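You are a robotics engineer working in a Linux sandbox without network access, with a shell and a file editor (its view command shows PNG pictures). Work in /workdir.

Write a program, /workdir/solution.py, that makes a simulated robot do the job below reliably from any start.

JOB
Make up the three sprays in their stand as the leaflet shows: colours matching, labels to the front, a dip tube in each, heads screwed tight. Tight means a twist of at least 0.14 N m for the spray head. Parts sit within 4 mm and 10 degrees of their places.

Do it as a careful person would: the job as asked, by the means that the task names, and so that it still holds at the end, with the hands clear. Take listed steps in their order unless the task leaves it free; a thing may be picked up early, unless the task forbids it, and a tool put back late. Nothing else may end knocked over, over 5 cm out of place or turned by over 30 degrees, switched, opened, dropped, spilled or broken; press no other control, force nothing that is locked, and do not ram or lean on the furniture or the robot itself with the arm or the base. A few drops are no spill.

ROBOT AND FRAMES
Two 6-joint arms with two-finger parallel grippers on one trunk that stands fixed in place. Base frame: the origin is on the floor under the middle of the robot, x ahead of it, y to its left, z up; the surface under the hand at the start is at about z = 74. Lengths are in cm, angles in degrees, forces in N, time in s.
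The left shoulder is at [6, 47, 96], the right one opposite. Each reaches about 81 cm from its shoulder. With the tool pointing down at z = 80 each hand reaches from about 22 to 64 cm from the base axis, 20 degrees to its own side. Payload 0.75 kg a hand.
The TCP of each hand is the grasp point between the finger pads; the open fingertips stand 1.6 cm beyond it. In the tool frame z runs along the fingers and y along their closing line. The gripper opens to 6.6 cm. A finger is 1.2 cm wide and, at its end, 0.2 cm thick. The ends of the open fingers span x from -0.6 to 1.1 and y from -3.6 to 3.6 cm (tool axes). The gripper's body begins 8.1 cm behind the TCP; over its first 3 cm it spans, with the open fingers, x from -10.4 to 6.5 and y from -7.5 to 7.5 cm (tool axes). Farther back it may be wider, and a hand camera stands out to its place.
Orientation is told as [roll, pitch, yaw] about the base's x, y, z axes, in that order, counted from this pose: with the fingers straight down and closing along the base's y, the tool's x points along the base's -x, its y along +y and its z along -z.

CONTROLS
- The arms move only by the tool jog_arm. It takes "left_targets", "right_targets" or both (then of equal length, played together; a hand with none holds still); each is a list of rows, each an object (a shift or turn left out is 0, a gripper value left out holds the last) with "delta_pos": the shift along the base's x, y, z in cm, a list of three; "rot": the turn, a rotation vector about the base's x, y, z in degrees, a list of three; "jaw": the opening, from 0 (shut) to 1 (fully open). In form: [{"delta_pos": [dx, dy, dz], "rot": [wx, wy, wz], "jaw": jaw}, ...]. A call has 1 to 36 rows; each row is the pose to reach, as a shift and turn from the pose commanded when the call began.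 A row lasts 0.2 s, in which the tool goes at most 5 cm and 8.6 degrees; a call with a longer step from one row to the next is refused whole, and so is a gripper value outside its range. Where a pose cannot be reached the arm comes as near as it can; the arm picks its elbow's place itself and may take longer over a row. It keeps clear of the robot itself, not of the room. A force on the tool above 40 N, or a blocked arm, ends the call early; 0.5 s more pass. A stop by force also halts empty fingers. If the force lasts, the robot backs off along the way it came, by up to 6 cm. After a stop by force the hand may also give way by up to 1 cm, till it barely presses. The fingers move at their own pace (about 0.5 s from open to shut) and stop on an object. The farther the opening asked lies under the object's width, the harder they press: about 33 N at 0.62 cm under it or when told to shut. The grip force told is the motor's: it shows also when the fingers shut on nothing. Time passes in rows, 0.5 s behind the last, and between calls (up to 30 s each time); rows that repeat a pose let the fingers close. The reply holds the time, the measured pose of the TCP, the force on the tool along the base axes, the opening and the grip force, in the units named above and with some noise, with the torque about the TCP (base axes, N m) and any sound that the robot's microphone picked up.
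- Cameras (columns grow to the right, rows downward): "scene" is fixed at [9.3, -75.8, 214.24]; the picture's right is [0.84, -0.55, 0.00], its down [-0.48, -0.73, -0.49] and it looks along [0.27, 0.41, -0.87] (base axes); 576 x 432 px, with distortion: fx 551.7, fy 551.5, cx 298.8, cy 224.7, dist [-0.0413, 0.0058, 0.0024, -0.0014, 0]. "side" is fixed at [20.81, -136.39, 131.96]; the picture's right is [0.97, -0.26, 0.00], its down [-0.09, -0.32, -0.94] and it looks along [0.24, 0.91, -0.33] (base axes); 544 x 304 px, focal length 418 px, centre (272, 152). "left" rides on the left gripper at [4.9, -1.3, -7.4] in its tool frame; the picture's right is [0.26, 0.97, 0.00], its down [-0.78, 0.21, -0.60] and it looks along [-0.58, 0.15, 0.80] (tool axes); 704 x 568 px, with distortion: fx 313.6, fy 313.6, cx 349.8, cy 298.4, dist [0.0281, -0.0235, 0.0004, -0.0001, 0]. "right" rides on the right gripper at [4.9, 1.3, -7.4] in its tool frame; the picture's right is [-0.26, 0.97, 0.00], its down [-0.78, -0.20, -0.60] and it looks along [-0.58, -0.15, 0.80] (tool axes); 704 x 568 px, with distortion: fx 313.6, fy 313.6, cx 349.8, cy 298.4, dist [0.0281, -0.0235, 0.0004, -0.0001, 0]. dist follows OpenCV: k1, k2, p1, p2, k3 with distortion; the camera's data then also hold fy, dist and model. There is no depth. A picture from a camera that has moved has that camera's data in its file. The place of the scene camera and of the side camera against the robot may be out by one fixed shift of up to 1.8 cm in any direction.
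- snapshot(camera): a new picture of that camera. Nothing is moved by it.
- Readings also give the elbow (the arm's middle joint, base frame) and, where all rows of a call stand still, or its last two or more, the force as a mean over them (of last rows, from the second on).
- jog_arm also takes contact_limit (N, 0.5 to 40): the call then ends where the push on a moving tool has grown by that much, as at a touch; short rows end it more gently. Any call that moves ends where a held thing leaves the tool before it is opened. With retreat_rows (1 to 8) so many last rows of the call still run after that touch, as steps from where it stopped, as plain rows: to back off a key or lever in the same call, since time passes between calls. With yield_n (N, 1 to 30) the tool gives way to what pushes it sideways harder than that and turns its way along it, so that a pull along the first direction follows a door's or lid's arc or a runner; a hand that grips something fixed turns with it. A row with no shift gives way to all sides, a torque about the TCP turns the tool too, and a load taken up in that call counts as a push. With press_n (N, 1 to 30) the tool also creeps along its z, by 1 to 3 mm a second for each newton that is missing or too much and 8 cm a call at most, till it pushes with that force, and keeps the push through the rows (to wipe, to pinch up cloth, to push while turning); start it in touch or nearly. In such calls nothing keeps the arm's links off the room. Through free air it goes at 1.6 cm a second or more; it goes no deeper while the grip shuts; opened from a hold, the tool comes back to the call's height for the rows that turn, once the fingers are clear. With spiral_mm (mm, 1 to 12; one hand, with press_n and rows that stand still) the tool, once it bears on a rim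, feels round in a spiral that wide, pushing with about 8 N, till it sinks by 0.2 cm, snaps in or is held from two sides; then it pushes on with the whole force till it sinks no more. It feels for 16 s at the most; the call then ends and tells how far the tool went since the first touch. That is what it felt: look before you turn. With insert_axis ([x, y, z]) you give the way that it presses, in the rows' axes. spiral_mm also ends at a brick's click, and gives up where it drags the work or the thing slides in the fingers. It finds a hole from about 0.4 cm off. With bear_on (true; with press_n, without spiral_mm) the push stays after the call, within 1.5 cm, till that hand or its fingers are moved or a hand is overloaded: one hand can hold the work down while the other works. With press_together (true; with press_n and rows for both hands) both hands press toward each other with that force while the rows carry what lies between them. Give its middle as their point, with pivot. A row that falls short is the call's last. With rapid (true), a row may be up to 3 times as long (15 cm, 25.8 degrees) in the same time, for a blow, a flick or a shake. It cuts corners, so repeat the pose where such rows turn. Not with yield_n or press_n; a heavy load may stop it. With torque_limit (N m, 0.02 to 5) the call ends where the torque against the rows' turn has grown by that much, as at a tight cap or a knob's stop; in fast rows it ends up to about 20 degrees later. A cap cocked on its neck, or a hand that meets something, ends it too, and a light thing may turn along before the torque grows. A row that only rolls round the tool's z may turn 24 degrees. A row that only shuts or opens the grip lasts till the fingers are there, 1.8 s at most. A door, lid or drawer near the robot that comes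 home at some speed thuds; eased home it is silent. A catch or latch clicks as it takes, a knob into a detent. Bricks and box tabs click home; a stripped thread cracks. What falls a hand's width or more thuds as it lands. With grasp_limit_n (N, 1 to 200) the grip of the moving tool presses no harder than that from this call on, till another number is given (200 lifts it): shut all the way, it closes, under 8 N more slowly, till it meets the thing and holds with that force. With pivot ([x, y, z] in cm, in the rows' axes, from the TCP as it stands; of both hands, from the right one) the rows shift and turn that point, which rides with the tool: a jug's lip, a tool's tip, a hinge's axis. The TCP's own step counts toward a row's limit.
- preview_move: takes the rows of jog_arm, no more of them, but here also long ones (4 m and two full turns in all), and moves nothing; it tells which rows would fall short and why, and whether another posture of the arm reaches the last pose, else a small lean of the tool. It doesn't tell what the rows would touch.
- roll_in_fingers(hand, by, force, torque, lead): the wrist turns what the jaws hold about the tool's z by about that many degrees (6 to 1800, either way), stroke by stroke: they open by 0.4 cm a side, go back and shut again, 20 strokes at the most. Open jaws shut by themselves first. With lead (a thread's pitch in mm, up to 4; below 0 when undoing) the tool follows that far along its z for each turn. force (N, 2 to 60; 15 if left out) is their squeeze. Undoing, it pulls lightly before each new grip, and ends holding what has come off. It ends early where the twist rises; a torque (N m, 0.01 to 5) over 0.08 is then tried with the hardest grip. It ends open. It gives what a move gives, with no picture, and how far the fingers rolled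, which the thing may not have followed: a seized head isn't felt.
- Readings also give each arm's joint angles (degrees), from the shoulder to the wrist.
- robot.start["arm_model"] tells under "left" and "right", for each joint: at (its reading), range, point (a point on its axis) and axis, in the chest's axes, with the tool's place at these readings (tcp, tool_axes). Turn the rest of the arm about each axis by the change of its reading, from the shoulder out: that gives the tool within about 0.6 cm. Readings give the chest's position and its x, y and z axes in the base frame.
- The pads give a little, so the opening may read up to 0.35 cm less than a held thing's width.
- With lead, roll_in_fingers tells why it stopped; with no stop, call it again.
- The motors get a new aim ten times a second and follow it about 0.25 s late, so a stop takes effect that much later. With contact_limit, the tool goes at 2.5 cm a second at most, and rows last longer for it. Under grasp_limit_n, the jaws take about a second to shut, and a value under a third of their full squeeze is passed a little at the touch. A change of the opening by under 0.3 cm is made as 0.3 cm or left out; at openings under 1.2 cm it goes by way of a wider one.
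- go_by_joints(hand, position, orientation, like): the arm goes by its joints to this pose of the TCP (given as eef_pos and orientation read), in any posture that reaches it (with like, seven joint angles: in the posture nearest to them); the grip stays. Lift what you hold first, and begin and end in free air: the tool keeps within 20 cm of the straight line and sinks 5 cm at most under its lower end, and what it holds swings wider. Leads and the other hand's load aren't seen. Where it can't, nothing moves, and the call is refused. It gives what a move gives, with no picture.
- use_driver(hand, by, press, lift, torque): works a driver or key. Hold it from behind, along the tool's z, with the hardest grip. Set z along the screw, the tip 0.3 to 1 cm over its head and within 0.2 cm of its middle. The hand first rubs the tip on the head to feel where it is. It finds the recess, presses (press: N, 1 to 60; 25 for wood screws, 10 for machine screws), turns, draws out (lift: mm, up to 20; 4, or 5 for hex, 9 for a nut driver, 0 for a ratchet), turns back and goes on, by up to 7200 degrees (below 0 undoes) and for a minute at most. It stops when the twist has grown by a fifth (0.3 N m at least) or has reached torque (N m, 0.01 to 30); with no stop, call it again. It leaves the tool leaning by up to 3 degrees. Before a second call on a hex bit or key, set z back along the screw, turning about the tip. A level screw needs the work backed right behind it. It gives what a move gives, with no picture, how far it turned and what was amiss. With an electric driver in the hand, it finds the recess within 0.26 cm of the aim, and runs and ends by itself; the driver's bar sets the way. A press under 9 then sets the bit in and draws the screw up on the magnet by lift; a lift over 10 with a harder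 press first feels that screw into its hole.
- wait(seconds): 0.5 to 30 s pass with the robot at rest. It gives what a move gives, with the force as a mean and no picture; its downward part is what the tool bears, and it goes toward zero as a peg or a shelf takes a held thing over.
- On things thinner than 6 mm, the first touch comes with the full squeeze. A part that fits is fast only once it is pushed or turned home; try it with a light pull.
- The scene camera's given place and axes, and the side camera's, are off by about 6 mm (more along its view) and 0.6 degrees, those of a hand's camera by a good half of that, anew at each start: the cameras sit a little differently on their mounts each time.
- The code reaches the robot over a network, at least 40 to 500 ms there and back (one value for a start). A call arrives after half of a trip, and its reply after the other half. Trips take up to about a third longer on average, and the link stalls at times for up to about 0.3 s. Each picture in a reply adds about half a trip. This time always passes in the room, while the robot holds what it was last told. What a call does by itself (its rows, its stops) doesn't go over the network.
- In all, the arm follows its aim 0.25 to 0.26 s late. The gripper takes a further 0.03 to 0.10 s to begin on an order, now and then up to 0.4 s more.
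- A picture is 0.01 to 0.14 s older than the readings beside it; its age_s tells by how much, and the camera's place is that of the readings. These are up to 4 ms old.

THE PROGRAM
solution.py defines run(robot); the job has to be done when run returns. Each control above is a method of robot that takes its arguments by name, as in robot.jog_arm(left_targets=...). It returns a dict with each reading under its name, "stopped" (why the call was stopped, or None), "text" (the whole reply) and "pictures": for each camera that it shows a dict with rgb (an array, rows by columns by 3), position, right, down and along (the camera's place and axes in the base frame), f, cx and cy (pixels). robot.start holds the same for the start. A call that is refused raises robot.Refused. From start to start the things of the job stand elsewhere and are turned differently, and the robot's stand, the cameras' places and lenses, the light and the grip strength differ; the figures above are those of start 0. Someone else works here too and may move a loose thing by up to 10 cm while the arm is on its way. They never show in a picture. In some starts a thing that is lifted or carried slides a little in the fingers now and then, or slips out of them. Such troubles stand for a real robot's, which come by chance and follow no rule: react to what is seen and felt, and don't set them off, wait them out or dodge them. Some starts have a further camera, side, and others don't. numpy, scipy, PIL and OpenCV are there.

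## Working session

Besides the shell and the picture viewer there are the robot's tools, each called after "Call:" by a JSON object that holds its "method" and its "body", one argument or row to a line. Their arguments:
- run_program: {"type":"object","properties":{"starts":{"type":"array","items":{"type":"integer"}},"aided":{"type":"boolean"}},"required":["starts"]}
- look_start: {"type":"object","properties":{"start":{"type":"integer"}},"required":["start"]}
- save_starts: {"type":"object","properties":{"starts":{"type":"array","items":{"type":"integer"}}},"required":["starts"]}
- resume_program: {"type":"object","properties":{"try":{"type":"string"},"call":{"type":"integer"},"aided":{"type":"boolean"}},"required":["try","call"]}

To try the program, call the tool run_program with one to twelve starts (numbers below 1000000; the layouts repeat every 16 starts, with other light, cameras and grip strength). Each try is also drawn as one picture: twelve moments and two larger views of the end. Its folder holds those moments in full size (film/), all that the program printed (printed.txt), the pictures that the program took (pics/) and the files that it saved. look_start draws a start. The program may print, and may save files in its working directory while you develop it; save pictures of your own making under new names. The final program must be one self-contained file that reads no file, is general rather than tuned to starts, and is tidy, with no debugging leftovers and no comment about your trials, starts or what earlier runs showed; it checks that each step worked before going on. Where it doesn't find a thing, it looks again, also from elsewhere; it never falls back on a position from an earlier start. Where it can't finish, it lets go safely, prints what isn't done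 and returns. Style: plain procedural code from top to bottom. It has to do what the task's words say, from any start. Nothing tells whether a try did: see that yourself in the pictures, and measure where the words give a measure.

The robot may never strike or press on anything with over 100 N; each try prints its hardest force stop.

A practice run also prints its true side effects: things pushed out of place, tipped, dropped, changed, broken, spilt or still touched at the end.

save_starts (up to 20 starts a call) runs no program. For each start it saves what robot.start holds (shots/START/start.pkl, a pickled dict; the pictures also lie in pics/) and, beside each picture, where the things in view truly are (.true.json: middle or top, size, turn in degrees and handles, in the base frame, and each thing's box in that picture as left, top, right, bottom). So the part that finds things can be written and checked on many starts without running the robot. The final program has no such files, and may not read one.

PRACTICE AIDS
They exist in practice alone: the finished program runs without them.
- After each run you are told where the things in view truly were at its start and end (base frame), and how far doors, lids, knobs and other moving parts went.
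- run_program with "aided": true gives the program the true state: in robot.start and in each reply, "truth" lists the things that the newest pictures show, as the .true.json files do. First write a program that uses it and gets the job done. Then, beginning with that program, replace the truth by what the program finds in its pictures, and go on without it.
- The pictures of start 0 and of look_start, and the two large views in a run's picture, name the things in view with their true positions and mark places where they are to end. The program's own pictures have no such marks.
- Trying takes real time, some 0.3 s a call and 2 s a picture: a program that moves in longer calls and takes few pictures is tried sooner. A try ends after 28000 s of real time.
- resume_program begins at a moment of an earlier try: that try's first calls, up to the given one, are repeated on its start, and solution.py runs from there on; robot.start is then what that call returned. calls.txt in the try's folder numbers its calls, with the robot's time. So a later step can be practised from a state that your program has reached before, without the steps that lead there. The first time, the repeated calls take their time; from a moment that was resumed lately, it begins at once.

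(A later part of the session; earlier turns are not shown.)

Call:
{"method": "run_program", "body": {
  "starts": [48,49,50,51,52,53,54,55,56,57,58,59],
  "aided": true
}}

```text
start 48: the program ran to its end; ended at 975 s after 704 calls; force stops 0; side effects: none; picture: runs/017_start48/film.png
truly, at the start (base frame, cm): spray stand middle [45.6, -13.0, 76.1], turned -88.0 degrees; refill bottle middle [40.7, 10.7, 81.9], turned 176.0 degrees; dip tube middle [45.9, 26.6, 82.0], turned 92.0 degrees; refill bottle middle [39.0, 29.7, 81.9], turned -164.0 degrees; dip tube middle [46.2, 19.1, 82.0], turned 92.0 degrees; refill bottle middle [37.0, 18.9, 81.9], turned 7.0 degrees; dip tube middle [46.7, 11.9, 82.0], turned 92.0 degrees; spray head middle [33.7, -51.6, 79.7], turned -34.0 degrees; spray head middle [42.1, -39.0, 79.7], turned -34.0 degrees; spray head middle [39.6, -46.4, 79.7], turned -34.0 degrees; bottle and tube board middle [40.8, 19.1, 77.0], turned -88.0 degrees; spray head board middle [39.5, -46.3, 75.7], turned -124.0 degrees
truly, at the end (base frame, cm): spray stand middle [38.0, -11.7, 76.1], turned -61.0 degrees; refill bottle middle [32.6, -1.8, 82.3], turned -66.0 degrees; dip tube middle [32.5, -1.8, 83.4], turned 21.0 degrees; refill bottle middle [38.0, -11.7, 82.3], turned -67.0 degrees; dip tube middle [37.9, -11.7, 83.4], turned 145.0 degrees; refill bottle middle [43.4, -21.5, 82.3], turned -66.0 degrees; dip tube middle [43.3, -21.4, 83.4], turned -37.0 degrees; spray head middle [32.1, -1.0, 91.3], turned -58.0 degrees; spray head middle [37.6, -10.9, 91.3], turned -63.0 degrees; spray head middle [43.0, -20.7, 91.3], turned -61.0 degrees; spray head board middle [39.4, -46.3, 75.7], turned -124.0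 degrees; bottle and tube board middle [40.8, 19.1, 77.0], turned -88.0 degrees
c68 t102 TROUBLE no clear way for the left hand
The three sprays are made up.
end t975 cpu64 calls704 pics178

start 49: the program ran to its end; ended at 1266 s after 842 calls; force stops 0; side effects: none; picture: runs/017_start49/film.png
truly, at the start (base frame, cm): spray stand middle [51.3, -7.5, 76.1], turned -96.0 degrees; refill bottle middle [47.5, 17.6, 81.9], turned -25.0 degrees; dip tube middle [58.0, 31.8, 82.0], turned 85.0 degrees; refill bottle middle [44.2, 32.4, 81.9], turned -28.0 degrees; dip tube middle [57.3, 24.4, 82.0], turned 85.0 degrees; refill bottle middle [52.6, 32.6, 81.9], turned -75.0 degrees; dip tube middle [57.0, 17.1, 82.0], turned 85.0 degrees; spray head middle [45.4, -44.6, 79.7], turned 0.0 degrees; spray head middle [45.3, -29.4, 79.7], turned 0.0 degrees; spray head middle [47.3, -37.0, 79.7], turned 0.0 degrees
truly, at the end (base frame, cm): spray stand middle [31.9, -10.7, 76.1], turned -103.0 degrees; refill bottle middle [34.4, 0.3, 82.3], turned -108.0 degrees; dip tube middle [34.3, 0.2, 83.4], turned 20.0 degrees; refill bottle middle [31.9, -10.6, 82.3], turned -109.0 degrees; dip tube middle [32.0, -10.6, 83.4], turned -165.0 degrees; refill bottle middle [29.4, -21.5, 82.3], turned -107.0 degrees; dip tube middle [29.3, -21.5, 83.4], turned -109.0 degrees; spray head middle [34.7, 1.1, 91.3], turned -106.0 degrees; spray head middle [32.1, -9.8, 91.3], turned -103.0 degrees; spray head middle [29.5, -20.7, 91.3], turned -101.0 degrees; spray head board middle [47.1, -37.1, 75.7], turned -90.0 degrees
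The three sprays are made up.
end t1266 cpu65 calls842 pics203

start 50: the program ran to its end; ended at 913 s after 652 calls; force stops 0; side effects: none; picture: runs/017_start50/film.png
truly, at the start (base frame, cm): spray stand middle [41.8, -18.4, 76.1], turned -88.0 degrees; refill bottle middle [32.6, 2.7, 81.9], turned 86.0 degrees; dip tube middle [45.2, 18.4, 82.0], turned 85.0 degrees; refill bottle middle [36.1, 19.5, 81.9], turned 155.0 degrees; dip tube middle [44.6, 10.9, 82.0], turned 85.0 degrees; refill bottle middle [35.5, 11.8, 81.9], turned 0.0 degrees; dip tube middle [44.3, 3.7, 82.0], turned 85.0 degrees; spray head middle [26.7, -62.4, 79.7], turned -32.0 degrees; spray head middle [34.9, -49.5, 79.7], turned -32.0 degrees; spray head middle [32.5, -57.0, 79.7], turned -32.0 degrees; bottle and tube board middle [39.2, 11.5, 77.0], turned -95.0 degrees; spray leaflet middle [60.9, -56.4, 87.3], turned -91.0 degrees; spray head board middle [32.4, -57.0, 75.7], turned -122.0 degrees
truly, at the end (base frame, cm): spray stand middle [31.8, -14.9, 76.1], turned -63.0 degrees; refill bottle middle [26.9, -4.9, 82.3], turned -69.0 degrees; dip tube middle [26.9, -4.9, 83.4], turned -107.0 degrees; refill bottle middle [31.8, -14.9, 82.3], turned -69.0 degrees; dip tube middle [31.9, -14.8, 83.4], turned 163.0 degrees; refill bottle middle [36.8, -24.9, 82.3], turned -68.0 degrees; dip tube middle [36.8, -24.8, 83.4], turned 112.0 degrees; spray head middle [26.6, -4.1, 91.3], turned -69.0 degrees; spray head middle [31.5, -14.1, 91.3], turned -64.0 degrees; spray head middle [36.4, -24.1, 91.3], turned -61.0 degrees; spray head board middle [32.4, -56.9, 75.7], turned -122.0 degrees; spray leaflet middle [60.9, -56.4, 87.3],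 turned -91.0 degrees
The three sprays are made up.
end t913 cpu60 calls652 pics163

start 51: the program ran to its end; ended at 1290 s after 839 calls; force stops 0; side effects: none; picture: runs/017_start51/film.png
truly, at the start (base frame, cm): spray stand middle [50.1, -2.8, 76.1], turned -87.0 degrees; refill bottle middle [47.3, 18.3, 81.9], turned -62.0 degrees; dip tube middle [50.4, 35.7, 82.0], turned 100.0 degrees; refill bottle middle [29.3, 43.6, 75.9], turned 47.0 degrees; dip tube middle [51.8, 28.3, 82.0], turned 100.0 degrees; refill bottle middle [42.7, 26.8, 81.9], turned 15.0 degrees; dip tube middle [53.3, 21.2, 82.0], turned 100.0 degrees; spray head middle [52.6, -48.5, 79.7], turned 25.0 degrees; spray head middle [46.2, -34.7, 79.7], turned 25.0 degrees; spray head middle [51.2, -40.7, 79.7], turned 25.0 degrees; bottle and tube board middle [46.5, 27.5, 77.0], turned -80.0 degrees; spray head board middle [51.1, -40.8, 75.7], turned -65.0 degrees
truly, at the end (base frame, cm): spray stand middle [32.5, -10.7, 76.1], turned -94.0 degrees; refill bottle middle [33.4, 0.5, 82.3], turned -100.0 degrees; dip tube middle [33.3, 0.4, 83.4], turned -29.0 degrees; refill bottle middle [32.6, -10.6, 82.3], turned -99.0 degrees; dip tube middle [32.7, -10.7, 83.4], turned -158.0 degrees; refill bottle middle [31.7, -21.8, 82.3], turned -99.0 degrees; dip tube middle [31.8, -21.8, 83.4], turned 11.0 degrees; spray head middle [33.5, 1.3, 91.3], turned -96.0 degrees; spray head middle [32.6, -9.8, 91.3], turned -96.0 degrees; spray head middle [31.8, -20.9, 91.3], turned -96.0 degrees; spray head board middle [51.1, -40.8, 75.7], turned -65.0 degrees; bottle and tube board middle [46.5, 27.5, 77.0], turned -80.0 degrees
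c114 t182 TROUBLE the green bottle is not where it was
The three sprays are made up.
end t1290 cpu69 calls839 pics208

start 52: the program ran to its end; ended at 1170 s after 687 calls; force stops 0; side effects: none; picture: runs/017_start52/film.png
truly, at the start (base frame, cm): spray stand middle [53.0, 9.2, 76.1], turned 11.0 degrees; refill bottle middle [47.7, 21.5, 81.9], turned 0.0 degrees; dip tube middle [53.9, 38.4, 82.0], turned 90.0 degrees; refill bottle middle [40.7, 40.7, 81.9], turned 88.0 degrees; dip tube middle [53.9, 30.9, 82.0], turned 90.0 degrees; refill bottle middle [47.6, 28.7, 81.9], turned 59.0 degrees; dip tube middle [54.2, 23.7, 82.0], turned 90.0 degrees; spray head middle [51.0, -39.7, 79.7], turned 26.0 degrees; spray head middle [44.4, -26.0, 79.7], turned 26.0 degrees; spray head middle [49.5, -32.0, 79.7], turned 26.0 degrees; bottle and tube board middle [48.5, 31.1, 77.0], turned -90.0 degrees; spray head board middle [49.3, -32.0, 75.7], turned -64.0 degrees
truly, at the end (base frame, cm): spray stand middle [33.1, -5.5, 76.1], turned 89.0 degrees; refill bottle middle [33.0, -16.6, 82.3], turned 85.0 degrees; dip tube middle [33.0, -5.5, 83.4], turned -81.0 degrees; refill bottle middle [33.1, -5.5, 82.3], turned 84.0 degrees; dip tube middle [33.2, 5.7, 83.4], turned 93.0 degrees; refill bottle middle [33.2, 5.7, 82.3], turned 85.0 degrees; dip tube middle [33.0, -16.6, 83.4], turned 39.0 degrees; spray head middle [33.0, -17.5, 91.3], turned 89.0 degrees; spray head middle [33.1, -6.3, 91.3], turned 87.0 degrees; spray head middle [33.2, 4.8, 91.3], turned 89.0 degrees; spray head board middle [49.3, -32.0, 75.7], turned -64.0 degrees; bottle and tube board middle [48.5, 31.1, 77.0], turned -90.0 degrees
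The three sprays are made up.
end t1169 cpu84 calls687 pics169

start 53: the program ran to its end; ended at 730 s after 461 calls; force stops 0; side effects: none; picture: runs/017_start53/film.png
truly, at the start (base frame, cm): spray stand middle [48.7, -3.9, 76.1], turned -82.0 degrees; refill bottle middle [27.2, 19.2, 75.9], turned -90.0 degrees; dip tube middle [47.2, 33.9, 82.0], turned 100.0 degrees; refill bottle middle [40.4, 36.4, 81.9], turned 161.0 degrees; dip tube middle [48.6, 26.5, 82.0], turned 100.0 degrees; refill bottle middle [42.9, 24.2, 81.9], turned -176.0 degrees; dip tube middle [50.1, 19.4, 82.0], turned 100.0 degrees; spray head middle [50.0, -45.4, 79.7], turned -3.0 degrees; spray head middle [50.9, -30.2, 79.7], turned -3.0 degrees; spray head middle [52.5, -37.9, 79.7], turned -3.0 degrees; bottle and tube board middle [43.2, 25.7, 77.0], turned -80.0 degrees
truly, at the end (base frame, cm): spray stand middle [35.0, -10.7, 76.1], turned -87.0 degrees; refill bottle middle [27.2, 19.2, 75.9], turned -90.0 degrees; dip tube middle [47.2, 33.9, 82.0], turned 100.0 degrees; refill bottle middle [34.9, -10.8, 82.3], turned -88.0 degrees; dip tube middle [48.6, 26.5, 82.0], turned 100.0 degrees; refill bottle middle [35.7, -21.9, 82.3], turned -87.0 degrees; dip tube middle [50.1, 19.4, 82.0], turned 100.0 degrees; spray head middle [50.0, -45.4, 79.7], turned -3.0 degrees; spray head middle [50.9, -30.2, 79.7], turned -3.0 degrees; spray head middle [52.5, -37.9, 79.7], turned -3.0 degrees; spray head board middle [52.3, -37.9, 75.7], turned -93.0 degrees; bottle and tube board middle [43.2, 25.7, 77.0], turned -80.0 degrees
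c163 t249 TROUBLE no hand can bring the blue bottle to its place
c190 t291 TROUBLE no hand can bring the blue bottle to its place
c217 t335 TROUBLE no hand can bring the blue bottle to its place
c244 t377 TROUBLE no hand can bring the blue bottle to its place
c271 t419 TROUBLE no hand can bring the blue bottle to its place
c298 t462 TROUBLE no hand can bring the blue bottle to its place
c325 t507 TROUBLE no hand can bring the blue bottle to its place
c352 t550 TROUBLE no hand can bring the blue bottle to its place
c379 t595 TROUBLE no hand can bring the blue bottle to its place
c406 t640 TROUBLE no hand can bring the blue bottle to its place
c433 t681 TROUBLE no hand can bring the blue bottle to its place
c460 t725 TROUBLE no hand can bring the blue bottle to its place
Not done: the blue bottle is not in its pocket with its label to the front; the blue bottle has no dip tube; the blue head is not screwed tight; the green bottle has no dip tube; the green head is not screwed tight; the pink bottle has no dip tube; the pink head is not screwed tight.
end t730 cpu44 calls461 pics128

start 54: the program ran to its end; ended at 1205 s after 819 calls; force stops 0; side effects: none; picture: runs/017_start54/film.png
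truly, at the start (base frame, cm): spray stand middle [44.3, -8.1, 76.1], turned -94.0 degrees; refill bottle middle [38.9, 3.8, 76.3], turned 169.0 degrees; dip tube middle [47.1, 30.7, 82.0], turned 88.0 degrees; refill bottle middle [41.0, 30.8, 81.9], turned 31.0 degrees; dip tube middle [46.8, 23.2, 82.0], turned 88.0 degrees; refill bottle middle [37.6, 23.7, 81.9], turned 3.0 degrees; dip tube middle [46.7, 15.9, 82.0], turned 88.0 degrees; spray head middle [29.8, -53.7, 79.7], turned -21.0 degrees; spray head middle [35.2, -39.5, 79.7], turned -21.0 degrees; spray head middle [34.4, -47.3, 79.7], turned -21.0 degrees; bottle and tube board middle [41.4, 23.5, 77.0], turned -92.0 degrees; spray head board middle [34.3, -47.2, 75.7], turned -111.0 degrees; spray leaflet middle [73.6, -39.3, 87.3], turned -93.0 degrees
truly, at the end (base frame, cm): spray stand middle [31.0, -10.8, 76.1], turned -100.0 degrees; refill bottle middle [33.0, 0.2, 82.3], turned -105.0 degrees; dip tube middle [33.1, 0.2, 83.4], turned 97.0 degrees; refill bottle middle [31.0, -10.7, 82.3], turned -106.0 degrees; dip tube middle [31.1, -10.7, 83.4], turned -141.0 degrees; refill bottle middle [29.0, -21.7, 82.3], turned -106.0 degrees; dip tube middle [29.0, -21.7, 83.4], turned -82.0 degrees; spray head middle [33.1, 1.1, 91.3], turned -98.0 degrees; spray head middle [31.1, -9.9, 91.3], turned -99.0 degrees; spray head middle [29.2, -20.9, 91.3], turned -105.0 degrees; spray head board middle [34.2, -47.2, 75.7], turned -111.0 degrees; bottle and tube board middle [41.4, 23.6, 77.0], turned -92.0 degrees
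c574 t817 TROUBLE the green head did not go into its seat
The three sprays are made up.
end t1205 cpu69 calls819 pics207

start 55: the program ran to its end; ended at 1180 s after 873 calls; force stops 0; side effects: none; picture: runs/017_start55/film.png
truly, at the start (base frame, cm): spray stand middle [40.3, -12.7, 76.1], turned -89.0 degrees; refill bottle middle [32.1, 8.6, 81.9], turned 53.0 degrees; dip tube middle [43.3, 24.3, 82.0], turned 91.0 degrees; refill bottle middle [34.2, 24.5, 81.9], turned 161.0 degrees; dip tube middle [43.4, 16.8, 82.0], turned 91.0 degrees; refill bottle middle [34.3, 16.8, 81.9], turned 6.0 degrees; dip tube middle [43.8, 9.6, 82.0], turned 91.0 degrees; spray head middle [35.4, -58.2, 79.7], turned -10.0 degrees; spray head middle [38.1, -43.3, 79.7], turned -10.0 degrees; spray head middle [38.8, -51.1, 79.7], turned -10.0 degrees; bottle and tube board middle [38.1, 16.8, 77.0], turned -89.0 degrees
truly, at the end (base frame, cm): spray stand middle [32.1, -12.9, 76.1], turned -92.0 degrees; refill bottle middle [32.4, -1.7, 82.3], turned -97.0 degrees; dip tube middle [32.3, -1.7, 83.4], turned 56.0 degrees; refill bottle middle [32.1, -12.8, 82.3], turned -97.0 degrees; dip tube middle [32.1, -12.8, 83.4], turned 119.0 degrees; refill bottle middle [31.8, -24.1, 82.3], turned -97.0 degrees; dip tube middle [31.8, -24.0, 83.4], turned -76.0 degrees; spray head middle [32.4, -0.8, 91.3], turned -93.0 degrees; spray head middle [32.1, -12.0, 91.3], turned -91.0 degrees; spray head middle [31.9, -23.2, 91.3], turned -96.0 degrees; spray head board middle [38.6, -51.1, 75.7], turned -100.0 degrees; spray leaflet middle [61.8, -37.3, 87.3], turned -89.0 degrees; bottle and tube board middle [38.1, 16.8, 77.0], turned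 -89.0 degrees
c682 t898 TROUBLE the blue head is not where it was
c713 t942 TROUBLE the blue head is not where it was
c743 t986 TROUBLE the blue head is not where it was
c805 t1078 TROUBLE the way is out of the left arm's reach
The three sprays are made up.
end t1180 cpu74 calls873 pics223

start 56: the program ran to its end; ended at 1309 s after 766 calls; force stops 0; side effects: none; picture: runs/017_start56/film.png
truly, at the start (base frame, cm): spray stand middle [51.4, -4.4, 76.1], turned -82.0 degrees; refill bottle middle [45.4, 18.7, 81.9], turned 12.0 degrees; dip tube middle [51.4, 33.4, 82.0], turned 96.0 degrees; refill bottle middle [38.5, 34.8, 81.9], turned -2.0 degrees; dip tube middle [52.2, 25.9, 82.0], turned 96.0 degrees; refill bottle middle [46.5, 31.5, 81.9], turned -68.0 degrees; dip tube middle [53.3, 18.8, 82.0], turned 96.0 degrees; spray head middle [41.9, -43.6, 79.7], turned -16.0 degrees; spray head middle [46.1, -29.0, 79.7], turned -16.0 degrees; spray head middle [45.9, -36.9, 79.7], turned -16.0 degrees; spray head board middle [45.8, -36.9, 75.7], turned -106.0 degrees; bottle and tube board middle [46.8, 25.5, 77.0], turned -84.0 degrees
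truly, at the end (base frame, cm): spray stand middle [40.6, -8.8, 76.1], turned -46.0 degrees; refill bottle middle [32.8, -0.8, 82.3], turned -51.0 degrees; dip tube middle [32.9, -0.8, 83.4], turned -21.0 degrees; refill bottle middle [40.6, -8.8, 82.3], turned -51.0 degrees; dip tube middle [40.6, -8.7, 83.4], turned 69.0 degrees; refill bottle middle [48.3, -16.9, 82.3], turned -51.0 degrees; dip tube middle [48.4, -16.8, 83.4], turned -56.0 degrees; spray head middle [32.2, -0.1, 91.3], turned -47.0 degrees; spray head middle [40.0, -8.1, 91.3], turned -48.0 degrees; spray head middle [47.7, -16.2, 91.3], turned -45.0 degrees; spray head board middle [45.7, -36.9, 75.7], turned -106.0 degrees; bottle and tube board middle [46.9, 25.5, 77.0], turned -84.0 degrees
c342 t553 TROUBLE the dip tube 2 did not go into its seat
c637 t1063 TROUBLE the blue head did not go into its seat
The three sprays are made up.
end t1309 cpu73 calls766 pics202

start 57: the program ran to its end; ended at 1517 s after 1099 calls; force stops 0; side effects: none; picture: runs/017_start57/film.png
truly, at the start (base frame, cm): spray stand middle [43.2, -25.0, 76.1], turned 151.0 degrees; refill bottle middle [41.0, 1.8, 81.9], turned 25.0 degrees; dip tube middle [53.8, 16.3, 82.0], turned 85.0 degrees; refill bottle middle [44.8, 30.6, 75.9], turned -8.0 degrees; dip tube middle [53.1, 8.8, 82.0], turned 85.0 degrees; refill bottle middle [31.0, -1.0, 75.9], turned -88.0 degrees; dip tube middle [52.8, 1.6, 82.0], turned 85.0 degrees; spray head middle [37.7, -58.5, 79.7], turned 21.0 degrees; spray head middle [32.2, -44.3, 79.7], turned 21.0 degrees; spray head middle [36.8, -50.7, 79.7], turned 21.0 degrees; bottle and tube board middle [47.8, 9.4, 77.0], turned -95.0 degrees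; spray head board middle [36.7, -50.7, 75.7], turned -69.0 degrees
truly, at the end (base frame, cm): spray stand middle [39.6, -9.5, 76.1], turned 128.0 degrees; refill bottle middle [46.6, -18.2, 82.3], turned 123.0 degrees; dip tube middle [46.6, -18.2, 83.4], turned -79.0 degrees; refill bottle middle [39.6, -9.5, 82.3], turned 124.0 degrees; dip tube middle [39.5, -9.4, 83.4], turned -98.0 degrees; refill bottle middle [32.7, -0.7, 82.3], turned 123.0 degrees; dip tube middle [32.7, -0.7, 83.4], turned 10.0 degrees; spray head middle [47.1, -18.9, 91.3], turned 128.0 degrees; spray head middle [40.1, -10.2, 91.3], turned 126.0 degrees; spray head middle [33.2, -1.4, 91.3], turned 127.0 degrees; spray head board middle [36.7, -50.7, 75.7], turned -69.0 degrees
c237 t335 TROUBLE the blue bottle did not go into its seat
c335 t474 TROUBLE the green bottle is not where it was
The three sprays are made up.
end t1517 cpu121 calls1099 pics273

start 58: the program ran to its end; ended at 1207 s after 900 calls; force stops 0; side effects: none; picture: runs/017_start58/film.png
truly, at the start (base frame, cm): spray stand middle [49.5, -0.4, 76.1], turned -84.0 degrees; refill bottle middle [28.8, 13.5, 75.9], turned -74.0 degrees; dip tube middle [48.2, 38.4, 82.0], turned 95.0 degrees; refill bottle middle [39.4, 41.5, 81.9], turned 119.0 degrees; dip tube middle [48.8, 31.0, 82.0], turned 95.0 degrees; refill bottle middle [44.2, 32.2, 81.9], turned 93.0 degrees; dip tube middle [49.6, 23.8, 82.0], turned 95.0 degrees; spray head middle [45.0, -43.1, 79.7], turned 26.0 degrees; spray head middle [38.4, -29.4, 79.7], turned 26.0 degrees; spray head middle [43.5, -35.4, 79.7], turned 26.0 degrees; bottle and tube board middle [43.4, 30.7, 77.0], turned -85.0 degrees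; spray head board middle [43.4, -35.5, 75.7], turned -64.0 degrees
truly, at the end (base frame, cm): spray stand middle [42.4, -9.3, 76.1], turned -46.0 degrees; refill bottle middle [34.6, -1.3, 82.3], turned -51.0 degrees; dip tube middle [34.5, -1.3, 83.4], turned 160.0 degrees; refill bottle middle [42.3, -9.3, 82.3], turned -50.0 degrees; dip tube middle [42.2, -9.3, 83.4], turned 176.0 degrees; refill bottle middle [50.1, -17.3, 82.3], turned -51.0 degrees; dip tube middle [50.1, -17.4, 83.4], turned -160.0 degrees; spray head middle [33.9, -0.7, 91.3], turned -43.0 degrees; spray head middle [41.7, -8.7, 91.3], turned -46.0 degrees; spray head middle [49.6, -16.7, 91.3], turned -48.0 degrees; spray head board middle [43.3, -35.5, 75.7], turned -64.0 degrees; bottle and tube board middle [43.4, 30.7, 77.0], turned -85.0 degrees
c759 t995 TROUBLE the blue head did not go into its seat
The three sprays are made up.
end t1207 cpu76 calls900 pics228

start 59: the program ran to its end; ended at 1139 s after 720 calls; force stops 0; side effects: none; picture: runs/017_start59/film.png
truly, at the start (base frame, cm): spray stand middle [45.7, -6.4, 76.1], turned 38.0 degrees; refill bottle middle [34.1, 15.3, 81.9], turned -40.0 degrees; dip tube middle [40.4, 30.5, 82.0], turned 93.0 degrees; refill bottle middle [29.0, 32.4, 81.9], turned 128.0 degrees; dip tube middle [40.8, 23.0, 82.0], turned 93.0 degrees; refill bottle middle [31.6, 22.7, 81.9], turned 8.0 degrees; dip tube middle [41.4, 15.8, 82.0], turned 93.0 degrees; spray head middle [39.0, -43.2, 79.7], turned -21.0 degrees; spray head middle [44.4, -29.0, 79.7], turned -21.0 degrees; spray head middle [43.5, -36.8, 79.7], turned -21.0 degrees; bottle and tube board middle [35.4, 22.9, 77.0], turned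 -87.0 degrees; spray head board middle [43.4, -36.8, 75.7], turned -111.0 degrees
truly, at the end (base frame, cm): spray stand middle [30.2, -11.0, 76.1], turned 70.0 degrees; refill bottle middle [26.4, -21.5, 82.3], turned 65.0 degrees; dip tube middle [33.9, -0.4, 83.4], turned 166.0 degrees; refill bottle middle [30.1, -11.1, 82.3], turned 65.0 degrees; dip tube middle [30.1, -11.1, 83.4], turned 28.0 degrees; refill bottle middle [33.9, -0.4, 82.3], turned 70.0 degrees; dip tube middle [26.5, -21.4, 83.4], turned -144.0 degrees; spray head middle [26.1, -22.3, 91.3], turned 68.0 degrees; spray head middle [29.8, -11.9, 91.3], turned 69.0 degrees; spray head middle [33.7, -1.3, 91.3], turned 72.0 degrees; spray head board middle [43.3, -36.8, 75.7], turned -111.0 degrees; bottle and tube board middle [35.4, 22.9, 77.0], turned -87.0 degrees
c630 t991 TROUBLE the way is out of the right arm's reach
The three sprays are made up.
end t1139 cpu61 calls720 pics177
```

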